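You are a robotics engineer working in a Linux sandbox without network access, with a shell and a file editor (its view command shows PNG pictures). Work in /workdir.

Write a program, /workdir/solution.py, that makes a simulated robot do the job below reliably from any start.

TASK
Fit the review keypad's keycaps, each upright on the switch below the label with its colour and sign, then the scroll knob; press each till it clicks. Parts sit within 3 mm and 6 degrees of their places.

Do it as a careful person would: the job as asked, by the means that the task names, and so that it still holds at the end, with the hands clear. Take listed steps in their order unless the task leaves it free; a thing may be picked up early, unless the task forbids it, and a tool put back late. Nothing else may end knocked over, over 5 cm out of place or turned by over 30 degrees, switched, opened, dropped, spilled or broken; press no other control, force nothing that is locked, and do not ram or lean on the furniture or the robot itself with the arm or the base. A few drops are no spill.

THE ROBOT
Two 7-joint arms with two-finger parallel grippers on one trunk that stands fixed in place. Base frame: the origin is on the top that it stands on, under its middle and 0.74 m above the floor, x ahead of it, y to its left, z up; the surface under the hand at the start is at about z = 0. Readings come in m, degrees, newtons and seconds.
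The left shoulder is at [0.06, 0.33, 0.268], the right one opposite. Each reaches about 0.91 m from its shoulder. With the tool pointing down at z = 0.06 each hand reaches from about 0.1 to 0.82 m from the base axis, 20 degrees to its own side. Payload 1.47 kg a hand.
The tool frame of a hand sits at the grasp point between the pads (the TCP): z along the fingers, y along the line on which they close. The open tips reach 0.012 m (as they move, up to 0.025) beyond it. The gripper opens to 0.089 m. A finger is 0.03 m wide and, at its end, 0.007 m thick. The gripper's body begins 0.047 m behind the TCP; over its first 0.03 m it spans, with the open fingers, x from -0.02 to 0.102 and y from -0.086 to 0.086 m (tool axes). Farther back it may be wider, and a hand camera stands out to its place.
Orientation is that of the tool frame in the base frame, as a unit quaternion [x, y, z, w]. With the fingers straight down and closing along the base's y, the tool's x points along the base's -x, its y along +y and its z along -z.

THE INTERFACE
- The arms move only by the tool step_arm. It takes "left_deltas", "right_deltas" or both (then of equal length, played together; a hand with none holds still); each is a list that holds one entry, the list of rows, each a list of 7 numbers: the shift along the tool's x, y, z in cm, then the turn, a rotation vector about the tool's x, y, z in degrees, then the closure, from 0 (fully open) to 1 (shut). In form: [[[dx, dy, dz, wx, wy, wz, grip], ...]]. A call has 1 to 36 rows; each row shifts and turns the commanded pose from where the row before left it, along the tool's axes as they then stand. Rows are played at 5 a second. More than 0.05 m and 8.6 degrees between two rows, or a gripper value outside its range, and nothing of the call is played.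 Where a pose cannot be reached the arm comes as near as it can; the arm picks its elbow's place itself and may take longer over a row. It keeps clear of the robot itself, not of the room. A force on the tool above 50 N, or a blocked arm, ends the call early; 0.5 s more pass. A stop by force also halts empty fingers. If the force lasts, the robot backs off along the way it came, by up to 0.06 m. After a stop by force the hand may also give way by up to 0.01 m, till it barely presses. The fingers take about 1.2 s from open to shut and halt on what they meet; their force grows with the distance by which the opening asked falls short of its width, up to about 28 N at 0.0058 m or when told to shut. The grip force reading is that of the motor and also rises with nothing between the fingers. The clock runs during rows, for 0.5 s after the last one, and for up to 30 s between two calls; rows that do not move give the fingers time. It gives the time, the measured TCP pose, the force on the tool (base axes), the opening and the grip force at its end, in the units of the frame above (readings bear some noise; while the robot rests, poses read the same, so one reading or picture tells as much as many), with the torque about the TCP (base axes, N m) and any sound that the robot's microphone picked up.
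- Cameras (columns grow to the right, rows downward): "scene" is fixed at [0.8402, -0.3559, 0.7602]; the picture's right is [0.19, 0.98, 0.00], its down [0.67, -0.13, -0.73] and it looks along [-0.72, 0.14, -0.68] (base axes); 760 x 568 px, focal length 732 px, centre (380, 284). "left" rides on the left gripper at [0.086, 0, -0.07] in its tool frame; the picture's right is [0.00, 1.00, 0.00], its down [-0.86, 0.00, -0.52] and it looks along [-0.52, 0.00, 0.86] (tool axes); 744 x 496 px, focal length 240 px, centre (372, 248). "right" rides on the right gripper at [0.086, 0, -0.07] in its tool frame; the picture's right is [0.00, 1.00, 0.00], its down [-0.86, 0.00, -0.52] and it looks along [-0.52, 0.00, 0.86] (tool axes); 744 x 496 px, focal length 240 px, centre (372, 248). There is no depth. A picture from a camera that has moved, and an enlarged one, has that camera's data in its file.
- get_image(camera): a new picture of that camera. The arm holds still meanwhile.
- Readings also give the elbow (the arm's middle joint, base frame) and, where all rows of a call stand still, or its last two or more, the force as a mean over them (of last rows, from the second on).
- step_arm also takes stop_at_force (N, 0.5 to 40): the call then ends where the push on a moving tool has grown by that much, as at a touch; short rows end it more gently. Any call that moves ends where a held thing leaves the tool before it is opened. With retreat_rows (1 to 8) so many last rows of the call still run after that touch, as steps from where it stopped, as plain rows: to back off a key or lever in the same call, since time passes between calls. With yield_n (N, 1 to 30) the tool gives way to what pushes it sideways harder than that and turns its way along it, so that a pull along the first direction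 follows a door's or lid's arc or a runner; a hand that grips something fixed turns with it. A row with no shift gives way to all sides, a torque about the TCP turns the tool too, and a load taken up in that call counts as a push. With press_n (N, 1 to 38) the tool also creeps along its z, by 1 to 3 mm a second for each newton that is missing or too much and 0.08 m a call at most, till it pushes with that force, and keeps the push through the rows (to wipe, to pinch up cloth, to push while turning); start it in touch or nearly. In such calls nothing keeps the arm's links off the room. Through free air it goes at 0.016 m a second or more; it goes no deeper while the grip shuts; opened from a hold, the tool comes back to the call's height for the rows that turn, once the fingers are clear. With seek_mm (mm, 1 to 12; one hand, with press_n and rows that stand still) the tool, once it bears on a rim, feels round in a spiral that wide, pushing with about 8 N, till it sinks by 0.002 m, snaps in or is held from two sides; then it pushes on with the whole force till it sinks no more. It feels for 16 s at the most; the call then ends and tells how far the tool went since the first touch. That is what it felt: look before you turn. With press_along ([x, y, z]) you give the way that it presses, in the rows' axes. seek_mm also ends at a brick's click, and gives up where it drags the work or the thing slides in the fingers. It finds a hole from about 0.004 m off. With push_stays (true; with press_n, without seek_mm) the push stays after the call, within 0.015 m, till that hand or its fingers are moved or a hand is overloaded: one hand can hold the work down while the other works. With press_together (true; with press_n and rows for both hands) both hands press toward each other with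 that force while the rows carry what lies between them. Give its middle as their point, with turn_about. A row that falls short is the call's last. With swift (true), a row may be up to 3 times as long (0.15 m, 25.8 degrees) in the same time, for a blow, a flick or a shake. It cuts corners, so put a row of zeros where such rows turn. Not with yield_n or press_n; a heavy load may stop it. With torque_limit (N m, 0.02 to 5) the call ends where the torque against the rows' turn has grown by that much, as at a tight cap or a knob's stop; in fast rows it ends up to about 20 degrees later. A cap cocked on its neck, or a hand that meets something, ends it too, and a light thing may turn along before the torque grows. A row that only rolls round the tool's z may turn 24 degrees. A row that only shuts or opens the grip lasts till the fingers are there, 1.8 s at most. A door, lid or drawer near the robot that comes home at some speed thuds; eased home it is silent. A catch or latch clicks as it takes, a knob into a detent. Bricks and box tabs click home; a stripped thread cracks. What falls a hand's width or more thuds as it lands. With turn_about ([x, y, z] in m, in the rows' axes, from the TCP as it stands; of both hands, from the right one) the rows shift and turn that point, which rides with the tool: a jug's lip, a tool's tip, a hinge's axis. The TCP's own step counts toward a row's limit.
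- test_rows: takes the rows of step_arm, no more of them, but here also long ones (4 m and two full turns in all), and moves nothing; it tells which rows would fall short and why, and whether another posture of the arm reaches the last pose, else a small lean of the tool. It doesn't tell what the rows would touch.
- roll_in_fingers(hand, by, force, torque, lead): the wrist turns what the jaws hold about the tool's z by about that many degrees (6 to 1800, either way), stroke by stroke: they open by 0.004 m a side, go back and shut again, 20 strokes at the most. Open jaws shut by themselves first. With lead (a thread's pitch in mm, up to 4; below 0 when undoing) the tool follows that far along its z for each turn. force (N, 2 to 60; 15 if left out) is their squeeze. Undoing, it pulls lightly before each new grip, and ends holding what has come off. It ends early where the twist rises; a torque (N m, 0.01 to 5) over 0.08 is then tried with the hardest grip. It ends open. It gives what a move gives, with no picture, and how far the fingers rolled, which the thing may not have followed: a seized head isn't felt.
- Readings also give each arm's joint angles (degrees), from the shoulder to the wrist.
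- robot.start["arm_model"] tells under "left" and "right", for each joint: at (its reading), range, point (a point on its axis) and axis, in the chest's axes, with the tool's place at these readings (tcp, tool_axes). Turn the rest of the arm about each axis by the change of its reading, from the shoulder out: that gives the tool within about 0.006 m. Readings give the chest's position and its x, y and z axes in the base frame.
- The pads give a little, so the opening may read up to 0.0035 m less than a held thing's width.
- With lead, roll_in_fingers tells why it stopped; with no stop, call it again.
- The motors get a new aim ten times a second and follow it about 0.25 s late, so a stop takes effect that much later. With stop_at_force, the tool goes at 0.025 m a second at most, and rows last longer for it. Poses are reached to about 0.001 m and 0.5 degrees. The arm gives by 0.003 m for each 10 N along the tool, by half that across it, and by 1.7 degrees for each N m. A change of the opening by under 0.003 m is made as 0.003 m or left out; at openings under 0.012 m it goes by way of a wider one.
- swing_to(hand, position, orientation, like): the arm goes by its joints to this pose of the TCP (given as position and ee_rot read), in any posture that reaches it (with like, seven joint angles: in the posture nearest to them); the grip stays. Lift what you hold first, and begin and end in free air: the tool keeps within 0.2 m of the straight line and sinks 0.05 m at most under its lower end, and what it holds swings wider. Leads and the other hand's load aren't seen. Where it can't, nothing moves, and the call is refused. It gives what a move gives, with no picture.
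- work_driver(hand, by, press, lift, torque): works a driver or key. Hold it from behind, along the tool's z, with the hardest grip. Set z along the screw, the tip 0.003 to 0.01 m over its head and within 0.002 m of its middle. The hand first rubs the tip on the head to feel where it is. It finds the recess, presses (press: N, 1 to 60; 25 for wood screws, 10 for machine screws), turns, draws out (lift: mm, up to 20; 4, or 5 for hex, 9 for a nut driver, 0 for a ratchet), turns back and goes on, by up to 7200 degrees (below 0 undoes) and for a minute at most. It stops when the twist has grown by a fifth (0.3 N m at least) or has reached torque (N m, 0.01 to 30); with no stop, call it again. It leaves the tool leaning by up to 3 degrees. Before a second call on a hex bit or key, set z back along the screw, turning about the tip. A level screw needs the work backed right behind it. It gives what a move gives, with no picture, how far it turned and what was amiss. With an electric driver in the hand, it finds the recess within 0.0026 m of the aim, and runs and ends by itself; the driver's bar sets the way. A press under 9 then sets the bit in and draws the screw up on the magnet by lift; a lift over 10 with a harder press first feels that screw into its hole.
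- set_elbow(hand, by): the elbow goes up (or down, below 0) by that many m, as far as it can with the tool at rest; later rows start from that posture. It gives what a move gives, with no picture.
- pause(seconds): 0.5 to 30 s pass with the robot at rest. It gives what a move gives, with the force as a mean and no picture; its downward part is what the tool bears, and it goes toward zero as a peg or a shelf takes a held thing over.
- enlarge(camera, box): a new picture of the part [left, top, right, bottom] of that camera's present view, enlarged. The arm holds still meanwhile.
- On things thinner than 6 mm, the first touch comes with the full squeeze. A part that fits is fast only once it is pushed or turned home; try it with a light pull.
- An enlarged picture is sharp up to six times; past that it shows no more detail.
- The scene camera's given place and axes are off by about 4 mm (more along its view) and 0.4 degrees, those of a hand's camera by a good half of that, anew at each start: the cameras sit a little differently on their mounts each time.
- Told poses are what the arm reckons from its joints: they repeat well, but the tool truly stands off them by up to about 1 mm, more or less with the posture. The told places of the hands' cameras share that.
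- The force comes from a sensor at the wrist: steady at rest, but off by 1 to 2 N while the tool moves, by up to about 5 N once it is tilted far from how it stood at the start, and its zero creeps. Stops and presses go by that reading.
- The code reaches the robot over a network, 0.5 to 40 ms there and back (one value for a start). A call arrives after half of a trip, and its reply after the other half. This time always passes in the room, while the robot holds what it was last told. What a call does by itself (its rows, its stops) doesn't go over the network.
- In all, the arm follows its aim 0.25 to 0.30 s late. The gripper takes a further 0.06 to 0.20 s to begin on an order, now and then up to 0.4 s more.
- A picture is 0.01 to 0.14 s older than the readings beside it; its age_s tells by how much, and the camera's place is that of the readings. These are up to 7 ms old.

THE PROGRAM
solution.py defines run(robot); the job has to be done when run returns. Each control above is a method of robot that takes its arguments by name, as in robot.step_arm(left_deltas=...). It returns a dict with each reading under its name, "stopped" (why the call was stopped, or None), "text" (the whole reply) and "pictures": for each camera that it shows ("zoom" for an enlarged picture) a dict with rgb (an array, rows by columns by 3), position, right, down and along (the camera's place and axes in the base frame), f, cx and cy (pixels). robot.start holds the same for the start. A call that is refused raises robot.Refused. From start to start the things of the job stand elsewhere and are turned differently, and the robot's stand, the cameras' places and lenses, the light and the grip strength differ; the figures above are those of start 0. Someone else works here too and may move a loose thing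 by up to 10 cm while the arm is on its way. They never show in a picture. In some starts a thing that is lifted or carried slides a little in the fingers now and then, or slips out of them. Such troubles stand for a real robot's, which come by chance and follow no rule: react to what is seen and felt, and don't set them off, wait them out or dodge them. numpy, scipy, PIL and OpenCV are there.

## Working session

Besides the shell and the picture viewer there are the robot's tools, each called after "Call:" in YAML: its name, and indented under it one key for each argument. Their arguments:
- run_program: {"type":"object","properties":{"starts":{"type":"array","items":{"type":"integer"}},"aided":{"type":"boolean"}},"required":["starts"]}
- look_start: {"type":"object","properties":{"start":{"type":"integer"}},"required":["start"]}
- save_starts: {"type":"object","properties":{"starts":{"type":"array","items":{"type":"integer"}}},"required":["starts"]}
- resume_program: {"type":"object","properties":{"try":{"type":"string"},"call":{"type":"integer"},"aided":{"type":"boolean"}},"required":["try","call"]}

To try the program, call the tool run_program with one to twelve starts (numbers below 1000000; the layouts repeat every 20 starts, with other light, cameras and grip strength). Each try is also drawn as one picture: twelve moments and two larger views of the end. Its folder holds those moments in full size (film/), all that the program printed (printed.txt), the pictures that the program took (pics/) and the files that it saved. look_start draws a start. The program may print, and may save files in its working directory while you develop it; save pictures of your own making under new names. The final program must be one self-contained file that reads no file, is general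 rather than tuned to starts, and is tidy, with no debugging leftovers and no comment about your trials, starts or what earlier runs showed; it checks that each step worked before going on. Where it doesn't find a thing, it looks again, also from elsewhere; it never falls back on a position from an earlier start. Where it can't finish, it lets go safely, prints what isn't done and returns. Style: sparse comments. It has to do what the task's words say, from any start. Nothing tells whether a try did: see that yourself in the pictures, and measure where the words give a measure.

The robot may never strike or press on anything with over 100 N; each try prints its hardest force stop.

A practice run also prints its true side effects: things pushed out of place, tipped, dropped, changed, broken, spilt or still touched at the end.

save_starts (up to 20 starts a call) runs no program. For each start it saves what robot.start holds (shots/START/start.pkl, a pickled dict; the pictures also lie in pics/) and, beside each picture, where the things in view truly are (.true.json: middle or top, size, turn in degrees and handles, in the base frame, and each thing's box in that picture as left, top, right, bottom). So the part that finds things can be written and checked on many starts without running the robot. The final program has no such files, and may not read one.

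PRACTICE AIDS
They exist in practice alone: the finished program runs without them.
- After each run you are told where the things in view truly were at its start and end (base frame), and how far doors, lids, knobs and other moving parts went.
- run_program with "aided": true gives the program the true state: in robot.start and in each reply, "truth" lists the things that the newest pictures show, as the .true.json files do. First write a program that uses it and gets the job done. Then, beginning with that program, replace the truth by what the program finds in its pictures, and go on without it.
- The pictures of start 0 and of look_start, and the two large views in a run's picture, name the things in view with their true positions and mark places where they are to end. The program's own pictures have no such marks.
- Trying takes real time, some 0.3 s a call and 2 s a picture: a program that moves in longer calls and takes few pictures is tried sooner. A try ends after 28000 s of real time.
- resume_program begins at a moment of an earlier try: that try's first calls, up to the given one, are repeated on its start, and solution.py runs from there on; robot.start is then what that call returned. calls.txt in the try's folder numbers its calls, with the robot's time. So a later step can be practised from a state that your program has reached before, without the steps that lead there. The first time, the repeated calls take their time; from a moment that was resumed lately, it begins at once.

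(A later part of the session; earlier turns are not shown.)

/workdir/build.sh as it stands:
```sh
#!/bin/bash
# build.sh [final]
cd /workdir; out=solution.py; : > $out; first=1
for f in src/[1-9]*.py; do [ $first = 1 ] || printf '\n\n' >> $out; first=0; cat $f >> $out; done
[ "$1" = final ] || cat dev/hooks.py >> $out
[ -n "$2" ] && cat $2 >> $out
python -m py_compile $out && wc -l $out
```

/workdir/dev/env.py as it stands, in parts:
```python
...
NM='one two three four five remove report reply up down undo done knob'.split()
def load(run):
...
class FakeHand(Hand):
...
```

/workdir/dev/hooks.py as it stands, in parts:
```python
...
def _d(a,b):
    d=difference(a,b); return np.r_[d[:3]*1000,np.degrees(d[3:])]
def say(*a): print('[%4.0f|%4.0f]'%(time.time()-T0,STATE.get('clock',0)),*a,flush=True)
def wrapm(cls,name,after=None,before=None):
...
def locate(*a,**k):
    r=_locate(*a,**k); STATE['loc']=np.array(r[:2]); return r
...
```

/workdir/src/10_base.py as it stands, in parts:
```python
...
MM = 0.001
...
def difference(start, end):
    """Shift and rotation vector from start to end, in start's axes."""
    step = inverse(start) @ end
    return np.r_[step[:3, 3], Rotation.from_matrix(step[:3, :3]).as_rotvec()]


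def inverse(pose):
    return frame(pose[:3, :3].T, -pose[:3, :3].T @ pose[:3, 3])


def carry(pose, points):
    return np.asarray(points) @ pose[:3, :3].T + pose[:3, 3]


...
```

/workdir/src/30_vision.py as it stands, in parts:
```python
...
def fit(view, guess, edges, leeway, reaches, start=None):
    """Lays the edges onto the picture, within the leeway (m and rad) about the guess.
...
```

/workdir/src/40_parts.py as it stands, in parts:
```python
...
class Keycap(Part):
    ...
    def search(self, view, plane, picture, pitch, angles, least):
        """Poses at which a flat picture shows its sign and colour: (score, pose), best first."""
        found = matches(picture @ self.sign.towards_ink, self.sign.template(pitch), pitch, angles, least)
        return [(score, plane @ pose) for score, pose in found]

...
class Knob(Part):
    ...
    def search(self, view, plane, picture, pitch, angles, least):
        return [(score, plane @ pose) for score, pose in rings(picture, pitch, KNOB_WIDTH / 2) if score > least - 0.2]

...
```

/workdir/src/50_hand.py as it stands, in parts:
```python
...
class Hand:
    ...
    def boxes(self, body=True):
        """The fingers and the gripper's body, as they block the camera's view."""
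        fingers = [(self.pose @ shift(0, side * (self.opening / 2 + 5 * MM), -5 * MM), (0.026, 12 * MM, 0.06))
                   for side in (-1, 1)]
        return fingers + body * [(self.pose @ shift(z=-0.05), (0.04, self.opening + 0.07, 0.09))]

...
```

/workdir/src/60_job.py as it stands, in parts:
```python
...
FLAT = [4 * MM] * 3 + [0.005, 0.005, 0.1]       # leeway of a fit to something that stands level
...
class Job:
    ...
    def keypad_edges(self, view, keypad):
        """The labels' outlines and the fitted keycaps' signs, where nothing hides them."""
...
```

Call:
run_program:
  starts: [33,20,32,35]

```text
start 33: the program ran to its end; ended at 761 s after 759 calls; force stops 0; side effects: none; picture: runs/016_start33/film.png
truly, at the start (base frame, m): review keypad middle [0.188, -0.035, 0.017], turned 114.0 degrees; one-star keycap middle [0.189, -0.24, 0.012], turned -88.0 degrees; two-star keycap middle [0.287, -0.335, 0.012], turned -102.0 degrees; three-star keycap middle [0.232, -0.376, 0.012], turned -4.0 degrees; four-star keycap middle [0.238, -0.288, 0.012], turned -90.0 degrees; five-star keycap middle [0.293, -0.248, 0.012], turned -99.0 degrees; remove keycap middle [0.336, -0.377, 0.012], turned -91.0 degrees; report keycap middle [0.344, -0.257, 0.012], turned -98.0 degrees; reply keycap middle [0.34, -0.317, 0.012], turned -94.0 degrees; up keycap middle [0.183, -0.328, 0.012], turned -94.0 degrees; down keycap middle [0.241, -0.244, 0.012], turned -94.0 degrees; undo keycap middle [0.284, -0.379, 0.012], turned 176.0 degrees; done keycap middle [0.186, -0.284, 0.012], turned -85.0 degrees; scroll knob middle [0.18, -0.372, 0.013], turned -94.0 degrees; desk fan vanes middle [0.637, -0.595, 0.265], turned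 to 0.0 degrees (shut 0.0, open 180.0); left mouse button middle [0.405, 0.06, 0.031], slid to -0.0 (shut 0.0, open 0.001)
truly, at the end (base frame, m): review keypad middle [0.188, -0.035, 0.017], turned 114.0 degrees; one-star keycap middle [0.184, -0.116, 0.032], turned 114.0 degrees; two-star keycap middle [0.172, -0.09, 0.032], turned 113.0 degrees; three-star keycap middle [0.161, -0.065, 0.032], turned 114.0 degrees; four-star keycap middle [0.15, -0.039, 0.032], turned 114.0 degrees; five-star keycap middle [0.138, -0.013, 0.032], turned 114.0 degrees; remove keycap middle [0.218, -0.091, 0.032], turned 114.0 degrees; report keycap middle [0.199, -0.048, 0.032], turned 114.0 degrees; reply keycap middle [0.18, -0.005, 0.032], turned 114.0 degrees; up keycap middle [0.26, -0.082, 0.032], turned 114.0 degrees; down keycap middle [0.249, -0.057, 0.032], turned 113.0 degrees; undo keycap middle [0.227, -0.005, 0.032], turned 114.0 degrees; done keycap middle [0.215, 0.02, 0.032], turned 114.0 degrees; scroll knob middle [0.128, 0.02, 0.033], turned -27.0 degrees; computer mouse middle [0.375, 0.056, 0.018], turned -77.0 degrees; left mouse button middle [0.405, 0.06, 0.031], slid to -0.0 (shut 0.0, open 0.001)
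truly, parts that move: desk fan vanes turns from 0 (shut) to 180 (open) degrees: 0 at the start, 0 to 0 on the way, 0 at the end; left mouse button slides from 0 (shut) to 1 (open) mm: -0 at the start, -0 to -0 on the way, -0 at the end; ink pad lid turns from 0 (shut) to 175 (open) degrees: 175 at the start, 175 to 175 on the way, 175 at the end; letter f key slides from 0 (shut) to 1 (open) mm: -0 at the start, -0 to -0 on the way, -0 at the end; letter d key slides from 0 (shut) to 1 (open) mm: -0 at the start, -0 to -0 on the way, -0 at the end; right mouse button slides from 0 (shut) to 1 (open) mm: -0 at the start, -0 to -0 on the way, -0 at the end; right arrow key slides from 0 (shut) to 1 (open) mm: -0 at the start, -0 to -0 on the way, -0 at the end
8| 717]    held #138 [ 0.28  0.21 13.99] d [-0.28  0.02 -1.12 -0.13  0.21  0.  ] [0.62 0.93]
[1720| 717]    pad #139 [-0.04 -0.48 -0.57  0.2   0.04  0.05] 0.98
[1727| 719]    held #140 [ 0.23  0.21 14.1 ] d [ 0.03  0.04 -0.11  0.03 -0.05 -0.  ] [0.75 0.94]
[1729| 719]    pad #141 [-0.05 -0.26  0.2  -0.01 -0.05 -0.01] 0.96
[1742| 723]    settled [ 0.1  -0.43  0.87 -0.17 -0.22  0.07]
[1751| 725]    press 7 [-0.23 -0.27 -9.02 -0.17 -0.22 -0.  ] F [-0.7 -1.3  7.3]
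[1756| 726]    held #142 [ 0.12  0.2  13.9 ] d [ 0.08  0.06  0.2  -0.68  0.86  0.  ] [0.72 0.93]
[1758| 726]    pad #143 [ 0.1   0.23  0.02 -0.02 -0.    0.  ] 0.98
[1769| 730]    settled [ 0.46 -0.43 -0.03  0.06 -0.05  0.06]
[1774| 731]    press 7 [ 0.31 -0.36 -9.22  0.05 -0.05 -0.  ] F [-0.4 -1.3  7.1]
[1779| 732]    held #144 [ 0.06  0.2  13.78] d [ 0.04  0.04  0.12 -0.42  0.44  0.  ] [0.7 0.9]
[1780| 732]    pad #145 [ 0.03 -0.17  0.06  0.    0.01 -0.02] 0.98
[1788| 735]    settled [ 0.17  0.12 -0.26 -0.02 -0.36 -0.48]
[1793| 737]    press 7 [-0.81  0.1  -8.96 -0.03 -0.62 -0.  ] F [-0.3  0.3  4.7]
[1798| 738]    held #146 [-0.17  0.18 13.69] d [ 0.18  0.14  0.09 -1.16  1.48 -0.  ] [0.56 0.88]
[1799| 738]    pad #147 [ 0.02  0.03 -0.13  0.   -0.01  0.02] 0.99
[1805| 740]    settled [-0.17  0.07 -0.27 -0.06  0.06  0.01]
[1810| 742]    press 7 [ 1.35 -0.14 -0.72 -0.12 -0.04 -0.  ] F [-0.3 -1.2  3.4]
[1812| 742]    pad #148 [-0.04  0.01  0.14 -0.01  0.   -0.01] 0.99
[1814| 742]    held #149 [-0.55  0.16 13.58] d [ 0.28  0.25  0.14 -2.2   2.7   0.  ] [0.64 0.78]
[1814| 742]   IN knob [-1.   -0.5  -1.03 -0.61  3.35 -0.01]
[1834| 749]    press 8 [0.27 0.21 0.83] F [-0.5 -1.3  7.7] J [ 105.   23.  -32.  120. -162.  -42.  -52.]
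[1842| 750]    stop/heard: None snap [126.9  20.3  66.1] open 0.0 ['mount', 'press_home', 'press']
[1842| 750]    press 16 [ 0.    0.1  -0.16] F [-1.  -3.  14.9]
[1863| 757]    pad #150 [-0.02  0.09 -0.05 -0.1  -0.02 -0.02] 0.99
[1864| 757]    sits one True [0.99 0.89]
[1866| 757]    sits two True [0.98 0.92]
[1867| 757]    sits three True [0.98 0.9 ]
[1868| 757]    sits four True [0.98 0.94]
[1870| 757]    sits five True [0.97 0.96]
[1871| 757]    sits remove True [0.98 1.  ]
[1873| 757]    sits report True [0.99 0.99]
[1874| 757]    sits reply True [0.98 0.93]
[1875| 757]    sits up True [1.   0.82]
[1876| 757]    sits down True [0.99 0.87]
[1877| 757]    sits undo True [0.98 0.95]
[1878| 757]    sits done True [0.99 0.97]
[1879| 757]    sits knob True [0.88 0.91]
[1884| 761] end

start 20: the program ran to its end; ended at 663 s after 647 calls; force stops 0; side effects: none; picture: runs/016_start20/film.png
truly, at the start (base frame, m): review keypad middle [0.196, -0.027, 0.017], turned 169.0 degrees; one-star keycap middle [0.253, -0.178, 0.012], turned -86.0 degrees; two-star keycap middle [0.355, -0.269, 0.012], turned -100.0 degrees; three-star keycap middle [0.301, -0.311, 0.012], turned -2.0 degrees; four-star keycap middle [0.304, -0.223, 0.012], turned -88.0 degrees; five-star keycap middle [0.357, -0.181, 0.012], turned -97.0 degrees; remove keycap middle [0.405, -0.308, 0.012], turned -89.0 degrees; report keycap middle [0.409, -0.188, 0.012], turned -96.0 degrees; reply keycap middle [0.407, -0.248, 0.012], turned -92.0 degrees; up keycap middle [0.251, -0.266, 0.012], turned -92.0 degrees; down keycap middle [0.305, -0.179, 0.012], turned -92.0 degrees; undo keycap middle [0.353, -0.313, 0.012], turned 178.0 degrees; done keycap middle [0.252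, -0.222, 0.012], turned -83.0 degrees; scroll knob middle [0.249, -0.31, 0.013], turned -92.0 degrees; mug middle [0.549, -0.04, 0.038], turned -115.0 degrees; right mouse button middle [0.46, 0.089, 0.023], slid to -0.0 (shut 0.0, open 0.001)
truly, at the end (base frame, m): review keypad middle [0.196, -0.027, 0.017], turned 169.0 degrees; one-star keycap middle [0.26, -0.077, 0.032], turned 169.0 degrees; two-star keycap middle [0.232, -0.072, 0.032], turned 170.0 degrees; three-star keycap middle [0.205, -0.066, 0.032], turned 169.0 degrees; four-star keycap middle [0.177, -0.061, 0.032], turned 169.0 degrees; five-star keycap middle [0.15, -0.056, 0.032], turned 169.0 degrees; remove keycap middle [0.259, -0.034, 0.032], turned 169.0 degrees; report keycap middle [0.213, -0.025, 0.032], turned 169.0 degrees; reply keycap middle [0.167, -0.016, 0.032], turned 169.0 degrees; up keycap middle [0.276, 0.006, 0.032], turned 169.0 degrees; down keycap middle [0.248, 0.011, 0.032], turned 169.0 degrees; undo keycap middle [0.193, 0.021, 0.032], turned 169.0 degrees; done keycap middle [0.166, 0.027, 0.032], turned 169.0 degrees; scroll knob middle [0.116, -0.045, 0.033], turned -13.0 degrees; keycap tray middle [0.33, -0.246, 0.004], turned -92.0 degrees; note sheet middle [0.352, 0.319, 0.009], its own corners [[0.335, 0.211, 0.003], [0.452, 0.276, 0.012], [0.369, 0.427, 0.012], [0.252, 0.361, 0.001]], 100% lying open
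truly, parts that move: right mouse button slides from 0 (shut) to 1 (open) mm: -0 at the start, -0 to -0 on the way, -0 at the end; desk fan vanes turns from 0 (shut) to 180 (open) degrees: 0 at the start, 0 to 0 on the way, 0 at the end; left mouse button slides from 0 (shut) to 1 (open) mm: -0 at the start, -0 to -0 on the way, -0 at the end; right arrow key slides from 0 (shut) to 1 (open) mm: -0 at the start, -0 to -0 on the way, -0 at the end
.41 -0.24 -9.07 -0.01 -0.07 -0.  ] F [-0.5 -0.7  6.4]
[1509| 617]    held #141 [ 0.76  0.21 12.8 ] d [ 0.01 -0.01  0.11 -0.16  0.02 -0.  ] [0.76 0.81]
[1510| 617]    pad #142 [-0.13 -0.21 -0.12 -0.    0.03 -0.01] 0.99
[1514| 620]    settled [-0.14 -0.31  0.26 -0.25  0.19  0.07]
[1518| 622]    press 7 [-0.43 -0.41 -9.53 -0.36  0.2  -0.  ] F [ 0.  -0.8  6.8]
[1522| 623]    held #143 [ 0.7   0.22 12.84] d [-0.01  0.05 -0.04 -0.06  0.03  0.  ] [0.75 0.82]
[1524| 623]    pad #144 [ 0.33  0.05  0.1  -0.03  0.01 -0.01] 0.99
[1528| 625]    settled [ 0.09 -0.    0.38  0.13  0.09  0.  ]
[1532| 627]    press 7 [-0.64 -0.29 -9.42  0.12 -0.03 -0.  ] F [-0.7 -0.8  6.7]
[1536| 628]    held #145 [ 0.7   0.23 12.82] d [-0.01  0.    0.02 -0.07  0.02  0.  ] [0.77 0.81]
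[1537| 628]    pad #146 [-0.34  0.2  -0.    0.02 -0.03 -0.01] 0.99
[1542| 631]    settled [ 0.08  0.05 -0.91 -0.02 -0.26 -0.  ]
[1546| 633]    press 7 [ 0.33 -0.31 -9.3  -0.03 -0.38  0.  ] F [-0.1 -1.   6.8]
[1550| 634]    held #147 [ 0.64  0.22 12.78] d [ 0.01  0.06  0.05 -0.24  0.05  0.  ] [0.76 0.82]
[1552| 634]    pad #148 [ 0.24 -0.28  0.1   0.   -0.01  0.02] 0.99
[1558| 638]    settled [ 0.58  0.99 -0.35 -0.08 -0.13  0.01]
[1562| 639]    press 7 [ 1.02  0.99 -1.05 -0.18 -0.   -0.  ] F [0.6 0.1 0.4]
[1563| 639]    pad #149 [-0.06 -0.04 -0.09 -0.01  0.02  0.  ] 0.96
[1564| 639]    held #150 [ 0.55  0.22 12.7 ] d [ 0.    0.09  0.08 -1.07 -0.12  0.  ] [0.71 0.78]
[1564| 639]   IN knob [-0.07  0.09 -1.43  0.11  0.89 -0.01]
[1575| 646]    press 8 [ 0.6  -0.69  1.35] F [-0.2 -1.   8.9] J [ -36.  -31.   99.  138. -134.  -46. -140.]
[1580| 647]    stop/heard: None snap [115.7 -43.6  66.8] open 0.0 ['mount', 'press_home', 'press']
[1580| 647]    press 16 [ 0.49 -0.66  0.35] F [ 0.  -0.9 15.2]
[1593| 655]    pad #151 [-0.36 -0.11  0.19  0.03  0.08 -0.01] 0.99
[1594| 655]    sits one True [0.99 0.96]
[1595| 655]    sits two True [0.98 0.96]
[1596| 655]    sits three True [0.98 0.98]
[1597| 655]    sits four True [0.98 1.  ]
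[1598| 655]    sits five True [0.98 1.  ]
[1599| 655]    sits remove True [0.98 1.  ]
[1601| 655]    sits report True [0.98 0.93]
[1602| 655]    sits reply True [0.99 1.  ]
[1603| 655]    sits up True [1.   0.95]
[1604| 655]    sits down True [1.   0.95]
[1606| 655]    sits undo True [0.99 0.98]
[1607| 655]    sits done True [0.99 0.91]
[1608| 655]    sits knob False [0.5  0.75]
[1614| 660]    pad #165 [0.15 0.14 0.03 0.01 0.08 0.  ] 1.00
[1615| 660]    sits knob True [0.95 0.77]
[1620| 663] end

start 32: the program ran to its end; ended at 685 s after 656 calls; force stops 0; side effects: none; picture: runs/016_start32/film.png
truly, at the start (base frame, m): review keypad middle [0.306, -0.112, 0.017], turned 168.0 degrees; one-star keycap middle [0.214, -0.259, 0.012], turned -84.0 degrees; two-star keycap middle [0.317, -0.347, 0.012], turned -98.0 degrees; three-star keycap middle [0.265, -0.391, 0.012], turned 0.0 degrees; four-star keycap middle [0.266, -0.303, 0.012], turned -86.0 degrees; five-star keycap middle [0.318, -0.259, 0.012], turned -95.0 degrees; remove keycap middle [0.369, -0.385, 0.012], turned -87.0 degrees; report keycap middle [0.37, -0.265, 0.012], turned -94.0 degrees; reply keycap middle [0.37, -0.325, 0.012], turned -90.0 degrees; up keycap middle [0.213, -0.347, 0.012], turned -90.0 degrees; down keycap middle [0.266, -0.259, 0.012], turned -90.0 degrees; undo keycap middle [0.317, -0.391, 0.012], turned 180.0 degrees; done keycap middle [0.214, -0.303, 0.012], turned -81.0 degrees; scroll knob middle [0.213, -0.391, 0.013], turned -90.0 degrees; index card middle [0.29, -0.64, 0.0], turned -6.0 degrees; left mouse button middle [0.455, 0.06, 0.031], slid to -0.0 (shut 0.0, open 0.001)
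truly, at the end (base frame, m): review keypad middle [0.306, -0.112, 0.017], turned 168.0 degrees; one-star keycap middle [0.369, -0.163, 0.032], turned 168.0 degrees; two-star keycap middle [0.341, -0.157, 0.032], turned 168.0 degrees; three-star keycap middle [0.314, -0.151, 0.032], turned 168.0 degrees; four-star keycap middle [0.287, -0.146, 0.032], turned 168.0 degrees; five-star keycap middle [0.259, -0.14, 0.032], turned 168.0 degrees; remove keycap middle [0.369, -0.12, 0.032], turned 168.0 degrees; report keycap middle [0.323, -0.11, 0.032], turned 168.0 degrees; reply keycap middle [0.277, -0.101, 0.032], turned 168.0 degrees; up keycap middle [0.386, -0.081, 0.032], turned 168.0 degrees; down keycap middle [0.359, -0.075, 0.032], turned 168.0 degrees; undo keycap middle [0.304, -0.063, 0.032], turned 168.0 degrees; done keycap middle [0.277, -0.058, 0.032], turned 168.0 degrees; scroll knob middle [0.226, -0.129, 0.033], turned -25.0 degrees; keycap tray middle [0.292, -0.325, 0.004], turned -90.0 degrees; highlighter middle [0.505, -0.24, 0.009], turned -75.0 degrees
truly, parts that move: left mouse button slides from 0 (shut) to 1 (open) mm: -0 at the start, -0 to -0 on the way, -0 at the end; right mouse button slides from 0 (shut) to 1 (open) mm: -0 at the start, -0 to -0 on the way, -0 at the end
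1.3   0.14 -0.59 -0.33 -0.33  0.  ] F [-0.2 -2.   7.4]
[1507| 626]    pad #144 [ 0.17 -0.07  0.03 -0.01  0.    0.02] 1.00
[1508| 626]    held #145 [-0.3  -0.16 13.23] d [-0.02  0.26  0.22 -3.15 -0.16  0.  ] [0.74 0.93]
[1508| 626]   IN knob [-0.69 -0.43 -0.66 -0.21  2.85 -0.01]
knob: the fingers don't get over it
[1526| 637]    pad #146 [-0.02  0.11 -0.05  0.08 -0.03 -0.  ] 0.99
[1526| 637] keypad [ 305.54 -110.45   20.  ] yaw 167.8 tilt [0. 0.]
[1526| 637] == mount knob try 1
[1531| 640]    pad #147 None 0.00
knob: the keypad isn't where it was
[1537| 643]    pad #148 [ 0.11  0.18 -0.16  0.13  0.02 -0.01] 0.99
[1537| 643] keypad [ 305.39 -110.6    20.  ] yaw 167.8 tilt [0. 0.]
[1537| 643] == mount knob try 2
[1542| 646]    pad #149 None 0.00
knob: the keypad isn't where it was
[1548| 650]    pad #150 [-0.02 -0.25  0.07  0.11  0.03  0.  ] 0.99
[1548| 650] keypad [ 305.46 -110.36   20.  ] yaw 167.8 tilt [0. 0.]
[1548| 650] == mount knob try 3
[1553| 652]    pad #151 None 0.00
knob: the keypad isn't where it was
[1559| 656]    pad #152 [ 0.08  0.03 -0.29  0.13  0.02  0.01] 0.99
[1559| 656] keypad [ 305.38 -110.37   20.  ] yaw 167.8 tilt [0. 0.]
[1559| 656] == mount knob try 4
[1564| 659]    pad #153 None 0.00
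knob: the keypad isn't where it was
[1570| 662]    pad #154 [-0.23  0.17 -0.08  0.12  0.02  0.02] 0.99
[1570| 662] keypad [ 305.56 -110.58   20.  ] yaw 167.8 tilt [0. 0.]
[1570| 662] == mount knob try 5
[1574| 665]    pad #155 [-0.51  0.02 -0.86 -0.21 -0.26  0.19] 0.69
[1582| 670]    press 8 [-0.61 -0.64  2.13] F [-1.1 -1.8  8.4] J [-15.  16.  75. 142. 154. -37.  93.]
[1586| 671]    stop/heard: None snap [ 225.9 -128.    66.7] open 0.0 ['mount', 'press_home', 'press']
[1586| 671]    press 16 [-0.1  -0.38  1.33] F [-1.9 -3.1 15.3]
[1596| 677]    pad #156 [ 0.73 -0.25  0.75  0.33  0.3  -0.21] 0.99
[1597| 677]    sits one True [0.99 0.99]
[1598| 677]    sits two True [0.99 0.96]
[1599| 677]    sits three True [0.99 0.98]
[1600| 677]    sits four True [0.99 0.99]
[1601| 677]    sits five True [0.99 1.  ]
[1602| 677]    sits remove True [0.98 0.97]
[1603| 677]    sits report True [0.99 0.95]
[1604| 677]    sits reply True [0.98 1.  ]
[1606| 677]    sits up True [1.   0.96]
[1607| 677]    sits down True [1. 1.]
[1608| 677]    sits undo True [0.99 0.98]
[1609| 677]    sits done True [0.99 0.99]
[1610| 677]    sits knob False [0.46 0.77]
[1616| 682]    pad #170 [ 0.91 -0.11  0.64  0.27  0.31 -0.21] 1.00
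[1617| 682]    sits knob True [0.97 0.89]
[1622| 685] end

start 35: the program ran to its end; ended at 622 s after 584 calls; force stops 0; side effects: none; picture: runs/016_start35/film.png
truly, at the start (base frame, m): review keypad middle [0.199, -0.122, 0.017], turned -73.0 degrees; one-star keycap middle [0.241, -0.304, 0.012], turned -81.0 degrees; two-star keycap middle [0.35, -0.387, 0.012], turned -95.0 degrees; three-star keycap middle [0.3, -0.433, 0.012], turned 3.0 degrees; four-star keycap middle [0.296, -0.345, 0.012], turned -83.0 degrees; five-star keycap middle [0.345, -0.299, 0.012], turned -92.0 degrees; remove keycap middle [0.403, -0.422, 0.012], turned -84.0 degrees; report keycap middle [0.398, -0.302, 0.012], turned -91.0 degrees; reply keycap middle [0.4, -0.362, 0.012], turned -87.0 degrees; up keycap middle [0.246, -0.392, 0.012], turned -87.0 degrees; down keycap middle [0.293, -0.301, 0.012], turned -87.0 degrees; undo keycap middle [0.352, -0.431, 0.012], turned -177.0 degrees; done keycap middle [0.244, -0.348, 0.012], turned -78.0 degrees; scroll knob middle [0.248, -0.436, 0.013], turned -87.0 degrees; left mouse button middle [0.455, 0.01, 0.031], slid to -0.0 (shut 0.0, open 0.001); right mouse button middle [0.46, -0.011, 0.023], slid to -0.0 (shut 0.0, open 0.001)
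truly, at the end (base frame, m): review keypad middle [0.199, -0.122, 0.017], turned -73.0 degrees; one-star keycap middle [0.214, -0.042, 0.032], turned -72.0 degrees; two-star keycap middle [0.222, -0.069, 0.032], turned -73.0 degrees; three-star keycap middle [0.23, -0.096, 0.032], turned -73.0 degrees; four-star keycap middle [0.238, -0.123, 0.032], turned -73.0 degrees; five-star keycap middle [0.247, -0.15, 0.032], turned -73.0 degrees; remove keycap middle [0.176, -0.063, 0.032], turned -73.0 degrees; report keycap middle [0.19, -0.108, 0.032], turned -73.0 degrees; reply keycap middle [0.204, -0.153, 0.032], turned -73.0 degrees; up keycap middle [0.133, -0.067, 0.032], turned -73.0 degrees; down keycap middle [0.142, -0.094, 0.032], turned -73.0 degrees; undo keycap middle [0.158, -0.147, 0.032], turned -73.0 degrees; done keycap middle [0.166, -0.174, 0.032], turned -73.0 degrees; scroll knob middle [0.253, -0.184, 0.033], turned -24.0 degrees; computer mouse middle [0.425, 0.006, 0.018], turned -77.0 degrees; left mouse button middle [0.455, 0.01, 0.031], slid to -0.0 (shut 0.0, open 0.001)
truly, parts that move: left mouse button slides from 0 (shut) to 1 (open) mm: -0 at the start, -0 to -0 on the way, -0 at the end; right mouse button slides from 0 (shut) to 1 (open) mm: -0 at the start, -0 to -0 on the way, -0 at the end; control key slides from 0 (shut) to 1 (open) mm: -0 at the start, -0 to -0 on the way, -0 at the end; letter z key slides from 0 (shut) to 1 (open) mm: -0 at the start, -0 to -0 on the way, -0 at the end; right arrow key slides from 0 (shut) to 1 (open) mm: -0 at the start, -0 to -0 on the way, -0 at the end
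-0.09 -0.  ] [0.71 0.83]
[1391| 572]    pad #123 [ 0.28 -0.01 -0.02  0.05 -0.04  0.03] 0.96
[1397| 575]    held #124 [-0.61 -0.75 13.26] d [-0.01  0.04  0.01 -0.05 -0.19 -0.  ] [0.68 0.82]
[1399| 575]    pad #125 [-0.09 -0.25  0.2  -0.06  0.   -0.01] 0.97
[1407| 580]    settled [-0.11 -0.28  0.05  0.18  0.25 -0.44]
[1411| 581]    press 7 [-0.52  0.21 -8.85  0.27  0.19 -0.  ] F [-1.1 -0.4  6.7]
[1415| 582]    held #126 [-0.66 -0.76 13.21] d [-0.04 -0.02  0.05  0.13 -0.18 -0.  ] [0.7  0.82]
[1417| 582]    pad #127 [ 0.05  0.02 -0.1   0.    0.01  0.  ] 0.95
[1424| 587]    settled [-0.68  0.04 -0.51  0.08  0.37  0.04]
[1428| 588]    press 7 [-0.87  0.4  -9.11  0.24  0.4  -0.  ] F [-0.9 -0.9  6.7]
[1431| 590]    held #128 [-0.67 -0.74 13.15] d [ 0.   -0.02  0.06  0.15  0.04 -0.  ] [0.69 0.82]
[1433| 590]    pad #129 [ 0.01  0.02  0.03  0.01 -0.   -0.  ] 0.94
[1440| 594]    settled [-0.37  0.25 -0.13  0.02  0.17 -0.04]
[1444| 596]    press 7 [-1.49  0.69 -8.82  0.11  0.1  -0.  ] F [ 0.3 -1.9  5.9]
[1449| 597]    held #130 [-0.74 -0.69 13.04] d [-0.02 -0.09  0.11  0.57 -0.16  0.  ] [0.68 0.86]
[1450| 597]    pad #131 [-0.23  0.16 -0.17  0.01 -0.05  0.01] 0.97
[1455| 599]    settled [-0.   -0.19  0.03 -0.02 -0.3  -0.  ]
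[1459| 601]    press 7 [ 0.68 -0.53 -0.77  0.05 -0.21 -0.01] F [ 0.3  0.2 -0.5]
[1460| 601]    pad #132 [ 0.02 -0.3   0.2  -0.04  0.02  0.02] 0.95
[1461| 601]    held #133 [-0.8  -0.65 13.  ] d [-0.01 -0.07  0.05  0.35 -0.2  -0.  ] [0.71 0.84]
[1461| 601]   IN knob [ 0.34  0.3  -0.59  0.01  0.15 -0.  ]
[1473| 607]    press 8 [-0.03  0.63  1.44] F [-0.9 -0.4  6.6] J [ -65.  -34.   83.  150. -129.  -47.   50.]
[1478| 609]    press 16 [0.03 0.7  1.14] F [-2.3  0.3 17.9]
[1482| 611]    stop/heard: None snap [ 253.4 -184.5   66.5] open 0.0 ['mount', 'press_home', 'press']
[1482| 611]    press 24 [-0.14  0.62  0.34] F [-2.2 -1.4 24.5]
[1493| 617]    pad #134 [ 0.18  0.48 -0.05  0.02  0.06 -0.03] 1.00
[1494| 617]    sits one True [0.99 0.99]
[1495| 617]    sits two True [0.98 0.96]
[1496| 617]    sits three True [0.98 1.  ]
[1497| 617]    sits four True [0.99 1.  ]
[1499| 617]    sits five True [0.98 0.98]
[1500| 617]    sits remove True [0.98 0.99]
[1501| 617]    sits report True [0.97 0.99]
[1502| 617]    sits reply True [0.98 0.93]
[1503| 617]    sits up True [0.99 0.98]
[1504| 617]    sits down True [0.99 0.98]
[1505| 617]    sits undo True [0.99 0.98]
[1506| 617]    sits done True [0.99 0.84]
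[1507| 617]    sits knob True [0.88 0.96]
[1511| 622] end
```

```bash
cd /workdir && cat > dev/trb.sh <<'E'
#!/bin/bash
for f in /workdir/runs/$1*/printed.txt; do echo "## $f"; grep -E "^[A-Za-z]|no swing|no way|stopped in|Trace|Error|False" $f | cut -c1-${2:-210}; done
E
chmod +x dev/trb.sh; dev/trb.sh 016; cat > dev/ins.py <<'E'
import sys,re,glob,numpy as np
np.set_printoptions(precision=1,suppress=True,linewidth=200)
def arr(s): return np.array([float(x) for x in re.search(r'\[([^\[\]]*)\]',s).group(1).split()])
S=[];M=[]
for d in sys.argv[1:]:
  for f in sorted(glob.glob(f'/workdir/runs/{d}*/printed.txt')):
    out=f.split('/')[-2]+': '; n=0
    for l in open(f):
        t=re.sub(r'^\[[^]]*\] *','',l.strip())
        if t.startswith('== mount'): name=t.split()[2]; n=0; P=[]
        elif t.startswith('settled'): n+=1; P.append(None)
        elif t.startswith('press 7'): P[-1]=arr(t)
        elif t.startswith('IN '):
            a=arr(t); out+=f'{name}:{n} '
            S.append((name=='knob',*P[-1][:3],*a[:3])); M+=[(name=='knob',*p[:3]) for p in P[:-1]]
    print(out)
S=np.array(S);M=np.array(M)
for k in (0,1):
    s=S[S[:,0]==k,1:];m=M[M[:,0]==k,1:]
    np.set_printoptions(precision=2)
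    print('knob' if k else 'caps','ok',len(s),'p,IN mean',s.mean(0),'sd',s.std(0),'\n   miss',len(m),m.mean(0),m.std(0))
E
python dev/ins.py 016
```

```text
## /workdir/runs/016_start20/printed.txt
reply: the fingers didn't shut on it
remove: the fingers don't get over it
five: the keypad isn't where it was
[ 341| 158]    stop/heard: stopped in row 8 (right hand): the force on the tool changed by as much as was asked; the commanded pose now lies on the row's line, as far along as the tool got None [ 406.1 -308.9  
one: the fingers don't get over it
done: the fingers don't get over it
up: the fingers don't get over it
[1608| 655]    sits knob False [0.5  0.75]
## /workdir/runs/016_start32/printed.txt
report: the fingers don't get over it
remove: the fingers don't get over it
five: the fingers don't get over it
undo: the fingers don't get over it
[ 964| 394]    no swing [-85.  28. 128. 161. 147. -42. -23.] [-26.   9.  70. 132. 168. -45.  65.]
done: the fingers don't get over it
knob: the fingers don't get over it
knob: the keypad isn't where it was
knob: the keypad isn't where it was
knob: the keypad isn't where it was
knob: the keypad isn't where it was
[1610| 677]    sits knob False [0.46 0.77]
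## /workdir/runs/016_start33/printed.txt
five: the fingers didn't shut on it
[ 499| 218]    no way [  75.  -21.  -74.  150.  148.  -41. -149.] right hand would fall short: row 4, 5, 6, 7 (row 4: joint 6, 7 at its end (1 is at the shoulder); short by 0.058 m and 43.0 degrees; another pos
undo: the fingers don't get over it
[ 586| 255]    no swing [ -91.  -29.   74.  151. -139.  -45.   51.] [-22.  23. 100. 115. 156. -71.  87.]
down: the fingers don't get over it
four: the fingers don't get over it
three: the fingers don't get over it
one: the fingers don't get over it
[1104| 451]    stop/heard: stopped in row 8 (right hand): the force on the tool changed by as much as was asked; the commanded pose now lies on the row's line, as far along as the tool got None [ 333.9 -363.5  
[1243| 498]    no swing [ -81.   36.   96.  154.  147.  -57. -128.] [  8.  53.  94. 111. 126. -80.   3.]
[1255| 504]    no swing [ -81.   36.   96.  154.  147.  -57. -128.] [ 25. -15.   0. 129.   0.  66. -60.]
[1290| 519]    stop/heard: stopped in row 8 (right hand): the force on the tool changed by as much as was asked; the commanded pose now lies on the row's line, as far along as the tool got None [ 348.2 -375.9  
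five: the fingers don't get over it
[1667| 698]    stop/heard: stopped in row 8 (right hand): the force on the tool changed by as much as was asked; the commanded pose now lies on the row's line, as far along as the tool got None [ 343.8 -267.2  
## /workdir/runs/016_start35/printed.txt
remove: the fingers don't get over it
report: the fingers don't get over it
undo: the fingers didn't shut on it
four: the fingers don't get over it
down: the fingers don't get over it
[ 844| 345]    no way [ 48. -18. -55. 155. 155. -38. -79.] right hand would fall short: row 5, 6, 7 (row 5: joint 5, 7 at its end (1 is at the shoulder); short by 0.055 m and 45.0 degrees; another posture of th
[ 848| 347]    no swing [ -81.  -17.   53.  155. -157.  -38. -141.] [ 42. -37. -36. 139. 158. -72. -75.]
one: the fingers don't get over it
016_start20: report:1 remove:2 two:1 undo:3 down:1 four:2 one:1 three:4 done:1 up:1 reply:1 five:1 knob:5 
016_start32: report:4 remove:1 reply:2 five:1 undo:1 two:1 down:1 three:4 four:1 one:1 done:4 up:1 knob:2 
016_start33: report:2 reply:4 remove:2 undo:1 two:1 down:1 four:1 three:1 one:1 done:1 up:1 five:2 knob:4 
016_start35: remove:1 reply:1 report:1 two:1 five:1 three:1 four:1 down:1 up:1 done:1 one:2 undo:1 knob:4 
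caps ok 48 p,IN mean [ 0.14  0.24 -1.2   0.23  0.07 -1.59] sd [0.6  0.44 0.44 0.45 0.29 0.48] 
   miss 24 [ 0.15 -0.29 -4.99] [0.57 0.39 0.87]
knob ok 4 p,IN mean [ 1.09  0.11 -0.78 -0.35 -0.14 -0.93] sd [0.27 0.56 0.17 0.52 0.34 0.33] 
   miss 11 [-0.38 -0.04 -9.14] [0.56 0.34 0.22]
```

```bash
cd /workdir/dev; cat > t11.py <<'E'
from env import *
import sys
R={}
for f in sorted(glob.glob('/workdir/runs/016*/views.pkl')):
    L,P=load(f)
    job=Job.__new__(Job); job.parts=list(P.values()); job.caps=job.parts[:12]; job.holding=None
    for p in job.parts: p.on=p.home=True
    names=list(NM); out=[]
    for l in L:
        if l['stack'][:1]!=['inspect']: continue
        h=FakeHand(l); v=l['view']
        if l['stack'][-1]=='measure_keypad':
            job.hand=h; kp=g=l['keypad']
            for reaches in ((6*MM,2*MM),(MM,.6*MM)): kp,ag=fit(v,g,job.keypad_edges(v,kp),[.004,.004,.004,.015,.015,.04],reaches,kp)
            continue
        n=names.pop(0) if len(names)>1 else 'knob'
        seat=kp@P[n].seat
        sc,ag,p=locate(P[n],v,[seat],5*MM,(-5,0,5),FLAT,h.boxes())
        if p is None: continue
        d=difference(seat,p)[:3]*1000
        eye=carry(inverse(seat),v.pose[:3,3]); d0=d-eye*d[2]/eye[2]
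        R.setdefault(n,[]).append(np.r_[d0[:2],d[2]])
for n,r in R.items(): print(n.ljust(7),np.mean(r,0),np.std(r,0))
print(np.array(R['knob']))
E
python t11.py; grep -A9 "IN remove" ../runs/016_start20/printed.txt | cut -c1-150;  grep -B3 "IN remove" ../runs/016_start20/printed.txt | cut -c1-150
```

```text
one     [0.02 0.02 1.67] [0.03 0.03 0.08]
two     [0.   0.01 1.57] [0.04 0.03 0.18]
three   [-0.01  0.01  1.75] [0.04 0.02 0.19]
four    [-0.02  0.02  1.77] [0.04 0.02 0.09]
five    [-0.05  0.02  1.61] [0.03 0.03 0.16]
remove  [-0.03  0.02  0.88] [0.04 0.03 0.24]
report  [0.01 0.02 1.46] [0.03 0.02 0.16]
reply   [-0.01 -0.01  1.88] [0.04 0.02 0.08]
up      [-0.01 -0.01  1.23] [0.04 0.03 0.71]
down    [-0.01 -0.01  0.92] [0.03 0.02 0.66]
undo    [ 0.02 -0.03  1.62] [0.04 0.02 0.22]
done    [ 0.01 -0.03  1.6 ] [0.06 0.04 0.26]
knob    [-0.35 -0.09  0.56] [0.08 0.14 0.14]
[[-0.22  0.01  0.55]
 [-0.37 -0.24  0.52]
 [-0.32 -0.01  0.34]
 [-0.37 -0.25  0.79]
 [-0.38  0.11  0.67]
 [-0.48 -0.19  0.47]]
[ 287| 127]   IN remove [-0.2   0.33 -1.14  0.14  0.08 -0.11]
remove: the fingers don't get over it
[ 296| 134]    pad #41 [ 0.12  0.05  0.3   0.02  0.07 -0.04] 1.00
[ 296| 134] keypad [196.49 -25.3   20.  ] yaw 168.8 tilt [0. 0.]
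[ 296| 134] == mount five try 0
[ 297| 134]   route yaw -97 -> 169 [-21.  23.  59. 127. 151. -44. -26.]
[ 317| 148]   taken [ 356.86 -181.36   21.02] yaw -97.2 tilt [0. 0.] [0.97 0.96] open 0.022 J [-22.  24.  61. 126. 150. -46. -24.]
[ 323| 152]    held #43 [ 0.47  0.22 13.38] d [ 0.43 -0.22 -0.6  -0.12  0.03 -0.46] [0.92 0.97]
[ 324| 152]    pad #44 None 0.00
five: the keypad isn't where it was
[ 285| 127]    press 7 [-0.62  0.16 -1.09  0.05  0.12 -0.15] F [-0.3 -0.5  6.8]
[ 286| 127]    pad #39 [-0.08 -0.15 -0.28  0.01 -0.02  0.01] 0.98
[ 287| 127]    held #40 [ 1.43  0.33 12.89] d [-0.01  0.   -0.01 -0.    0.    0.  ] [0.89 0.99]
[ 287| 127]   IN remove [-0.2   0.33 -1.14  0.14  0.08 -0.11]
```

```bash
cd /workdir && cat > dev/x3.py <<'E'
def _mv(h,r,*poses,**k):
    if any(s in STATE['stack'] for s in ('set_on','press_home')): say('    move',r,STATE['stack'][-1],len(poses),'miss',_d(poses[-1],h.pose),'from',_d(poses[-1],STATE['p0'])[:3],'F',h.force)
wrapm(Hand,'move',_mv,lambda h,*a,**k: STATE.update(p0=h.pose))
def _lk(h,v,p):
    d=_d(STATE['p1'],h.pose)
    if abs(d).max()>.15: say('    picture pose',d)
wrapm(Hand,'look',_lk,lambda h,*a,**k: STATE.update(p1=h.pose))
wrapm(Hand,'open_to',lambda h,r,o: say('    open',h.opening,_d(STATE['p2'],h.pose),'F',h.force),lambda h,*a,**k: STATE.update(p2=h.pose))
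_m=Job.mount
def mount(j,p):
    STATE['n']=STATE.get('n',0)+1
    if STATE['n']>4: raise SystemError
    _m(j,p)
Job.mount=mount
E
./build.sh dev dev/x3.py
```

```text
1320 solution.py
```

Call:
run_program:
  starts: [32]

```text
start 32: the program ran to its end; ended at 179 s after 166 calls; force stops 0; side effects: none; picture: runs/017_start32/film.png
truly, at the start (base frame, m): review keypad middle [0.306, -0.112, 0.017], turned 168.0 degrees; one-star keycap middle [0.214, -0.259, 0.012], turned -84.0 degrees; two-star keycap middle [0.317, -0.347, 0.012], turned -98.0 degrees; three-star keycap middle [0.265, -0.391, 0.012], turned 0.0 degrees; four-star keycap middle [0.266, -0.303, 0.012], turned -86.0 degrees; five-star keycap middle [0.318, -0.259, 0.012], turned -95.0 degrees; remove keycap middle [0.369, -0.385, 0.012], turned -87.0 degrees; report keycap middle [0.37, -0.265, 0.012], turned -94.0 degrees; reply keycap middle [0.37, -0.325, 0.012], turned -90.0 degrees; up keycap middle [0.213, -0.347, 0.012], turned -90.0 degrees; down keycap middle [0.266, -0.259, 0.012], turned -90.0 degrees; undo keycap middle [0.317, -0.391, 0.012], turned 180.0 degrees; done keycap middle [0.214, -0.303, 0.012], turned -81.0 degrees; scroll knob middle [0.213, -0.391, 0.013], turned -90.0 degrees; index card middle [0.29, -0.64, 0.0], turned -6.0 degrees; left mouse button middle [0.455, 0.06, 0.031], slid to -0.0 (shut 0.0, open 0.001)
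truly, at the end (base frame, m): review keypad middle [0.306, -0.112, 0.017], turned 168.0 degrees; one-star keycap middle [0.214, -0.259, 0.012], turned -84.0 degrees; two-star keycap middle [0.317, -0.347, 0.012], turned -98.0 degrees; three-star keycap middle [0.265, -0.391, 0.012], turned 0.0 degrees; four-star keycap middle [0.266, -0.303, 0.012], turned -86.0 degrees; five-star keycap middle [0.259, -0.14, 0.032], turned 168.0 degrees; remove keycap middle [0.369, -0.12, 0.032], turned 168.0 degrees; report keycap middle [0.322, -0.11, 0.033], turned 168.0 degrees; reply keycap middle [0.277, -0.101, 0.032], turned 168.0 degrees; up keycap middle [0.213, -0.347, 0.012], turned -90.0 degrees; down keycap middle [0.266, -0.259, 0.012], turned -90.0 degrees; undo keycap middle [0.317, -0.391, 0.012], turned 180.0 degrees; done keycap middle [0.214, -0.303, 0.012], turned -81.0 degrees; scroll knob middle [0.213, -0.391, 0.013], turned -90.0 degrees; keycap tray middle [0.292, -0.325, 0.004], turned -90.0 degrees; computer mouse middle [0.425, 0.056, 0.018], turned -77.0 degrees
truly, parts that move: left mouse button slides from 0 (shut) to 1 (open) mm: -0 at the start, -0 to -0 on the way, -0 at the end; right mouse button slides from 0 (shut) to 1 (open) mm: -0 at the start, -0 to -0 on the way, -0 at the end
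.09] yaw -95.5 tilt [0. 0.] [0.98 0.96] open 0.0221 J [-58.  19.  85. 140. 150. -42. -35.]
[ 455| 161]     move True set_on 4 miss [-0.34  0.85 -0.3  -0.15  0.14 -0.01] from [ -83.6  -104.24   -0.43] F [-0.1 -0.3 -0.1]
[ 456| 161]     picture pose [ 0.11 -0.24 -0.    0.07  0.02  0.01]
[ 456| 161]    held #43 [ 0.47  0.15 13.71] d [ 0.07 -0.15 -0.89  0.11  0.29 -0.12] [0.93 0.96]
[ 458| 161]    pad #44 [ 0.27  0.2   0.34 -0.39  0.32  0.11] 0.77
[ 460| 162]     move True set_on 1 miss [-0.05 -0.22 -0.01 -0.01  0.09  0.11] from [-0.5   1.35 -3.98] F [-0.3 -0.2  0. ]
[ 464| 164]     move True set_on 1 miss [-0.5   0.07  0.05 -0.01  0.09  0.11] from [ -0.13  -0.05 -17.45] F [-0.2 -0.2  0. ]
[ 465| 164]     picture pose [ 0.04 -0.26  0.02 -0.03 -0.01  0.1 ]
[ 465| 164]    held #45 [ 0.42  0.15 13.77] d [-0.05 -0.   -0.06 -0.04  0.21  0.01] [0.94 1.  ]
[ 467| 164]    pad #46 [ 0.08 -0.   -0.19  0.13 -0.23  0.18] 0.68
[ 470| 165]     move True settle_at 2 miss [-0.2   0.19  0.16 -0.18 -0.35 -0.19] from [-0.26 -0.13 -2.82] F [-0.3 -0.3 -0.2]
[ 470| 165]    settled [-0.2   0.19  0.16 -0.18 -0.35 -0.19]
[ 476| 167]    press 7 [-0.27  0.32 -1.14 -0.18 -0.35 -0.08] F [-0.9 -1.   7.1]
[ 477| 167]     picture pose [-0.07  0.07 -0.34  0.02 -0.05 -0.  ]
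[ 477| 167]    pad #47 [-0.01 -0.52  0.23  0.13 -0.14  0.17] 0.83
[ 478| 167]    held #48 [ 0.34  0.14 13.85] d [-0.08  0.01 -0.08  0.03  0.05  0.01] [0.94 0.98]
[ 478| 167]   IN five [-0.2  -0.09 -0.99 -0.26 -0.6   0.08]
[ 483| 169]     open 0.0283 [ 0.07 -0.08  0.24 -0.02  0.05  0.  ] F [-0.3 -0.4 -0.1]
[ 485| 170]     move True press_home 2 miss [ 0.41 -0.08  1.81  0.33 -0.15 -0.11] from [-0.57 -0.38 16.41] F [-0.3 -0.3 -0.3]
[ 488| 172]     open 0.0 [0. 0. 0. 0. 0. 0.] F [-0.1 -0.2 -0.4]
[ 493| 173]    press 8 [ 0.31 -0.05  1.09] F [-0.9 -1.5  6.8] J [ -5.  13.  56. 138. 161. -36.  78.]
[ 499| 175]    press 16 [ 0.31 -0.05  0.89] F [-1.8 -1.8 15.7]
[ 504| 177]    stop/heard: None snap [ 257.5 -139.1   64.3] open 0.0 ['mount', 'press_home', 'press']
[ 504| 177]    press 24 [ 0.65  0.28 -0.3 ] F [-3.6 -2.7 24.9]
Traceback (most recent call last):
  File "solution.py", line 1303, in run
    try: _run(robot)
         ~~~~^^^^^^^
  File "solution.py", line 1222, in run
    job.work()
    ~~~~~~~~^^
  File "solution.py", line 734, in work
    self.mount(part)
    ~~~~~~~~~~^^^^^^
  File "solution.py", line 1318, in mount
    if STATE['n']>4: raise SystemError
                     ^^^^^^^^^^^^^^^^^
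SystemError
[ 508| 179] end
```

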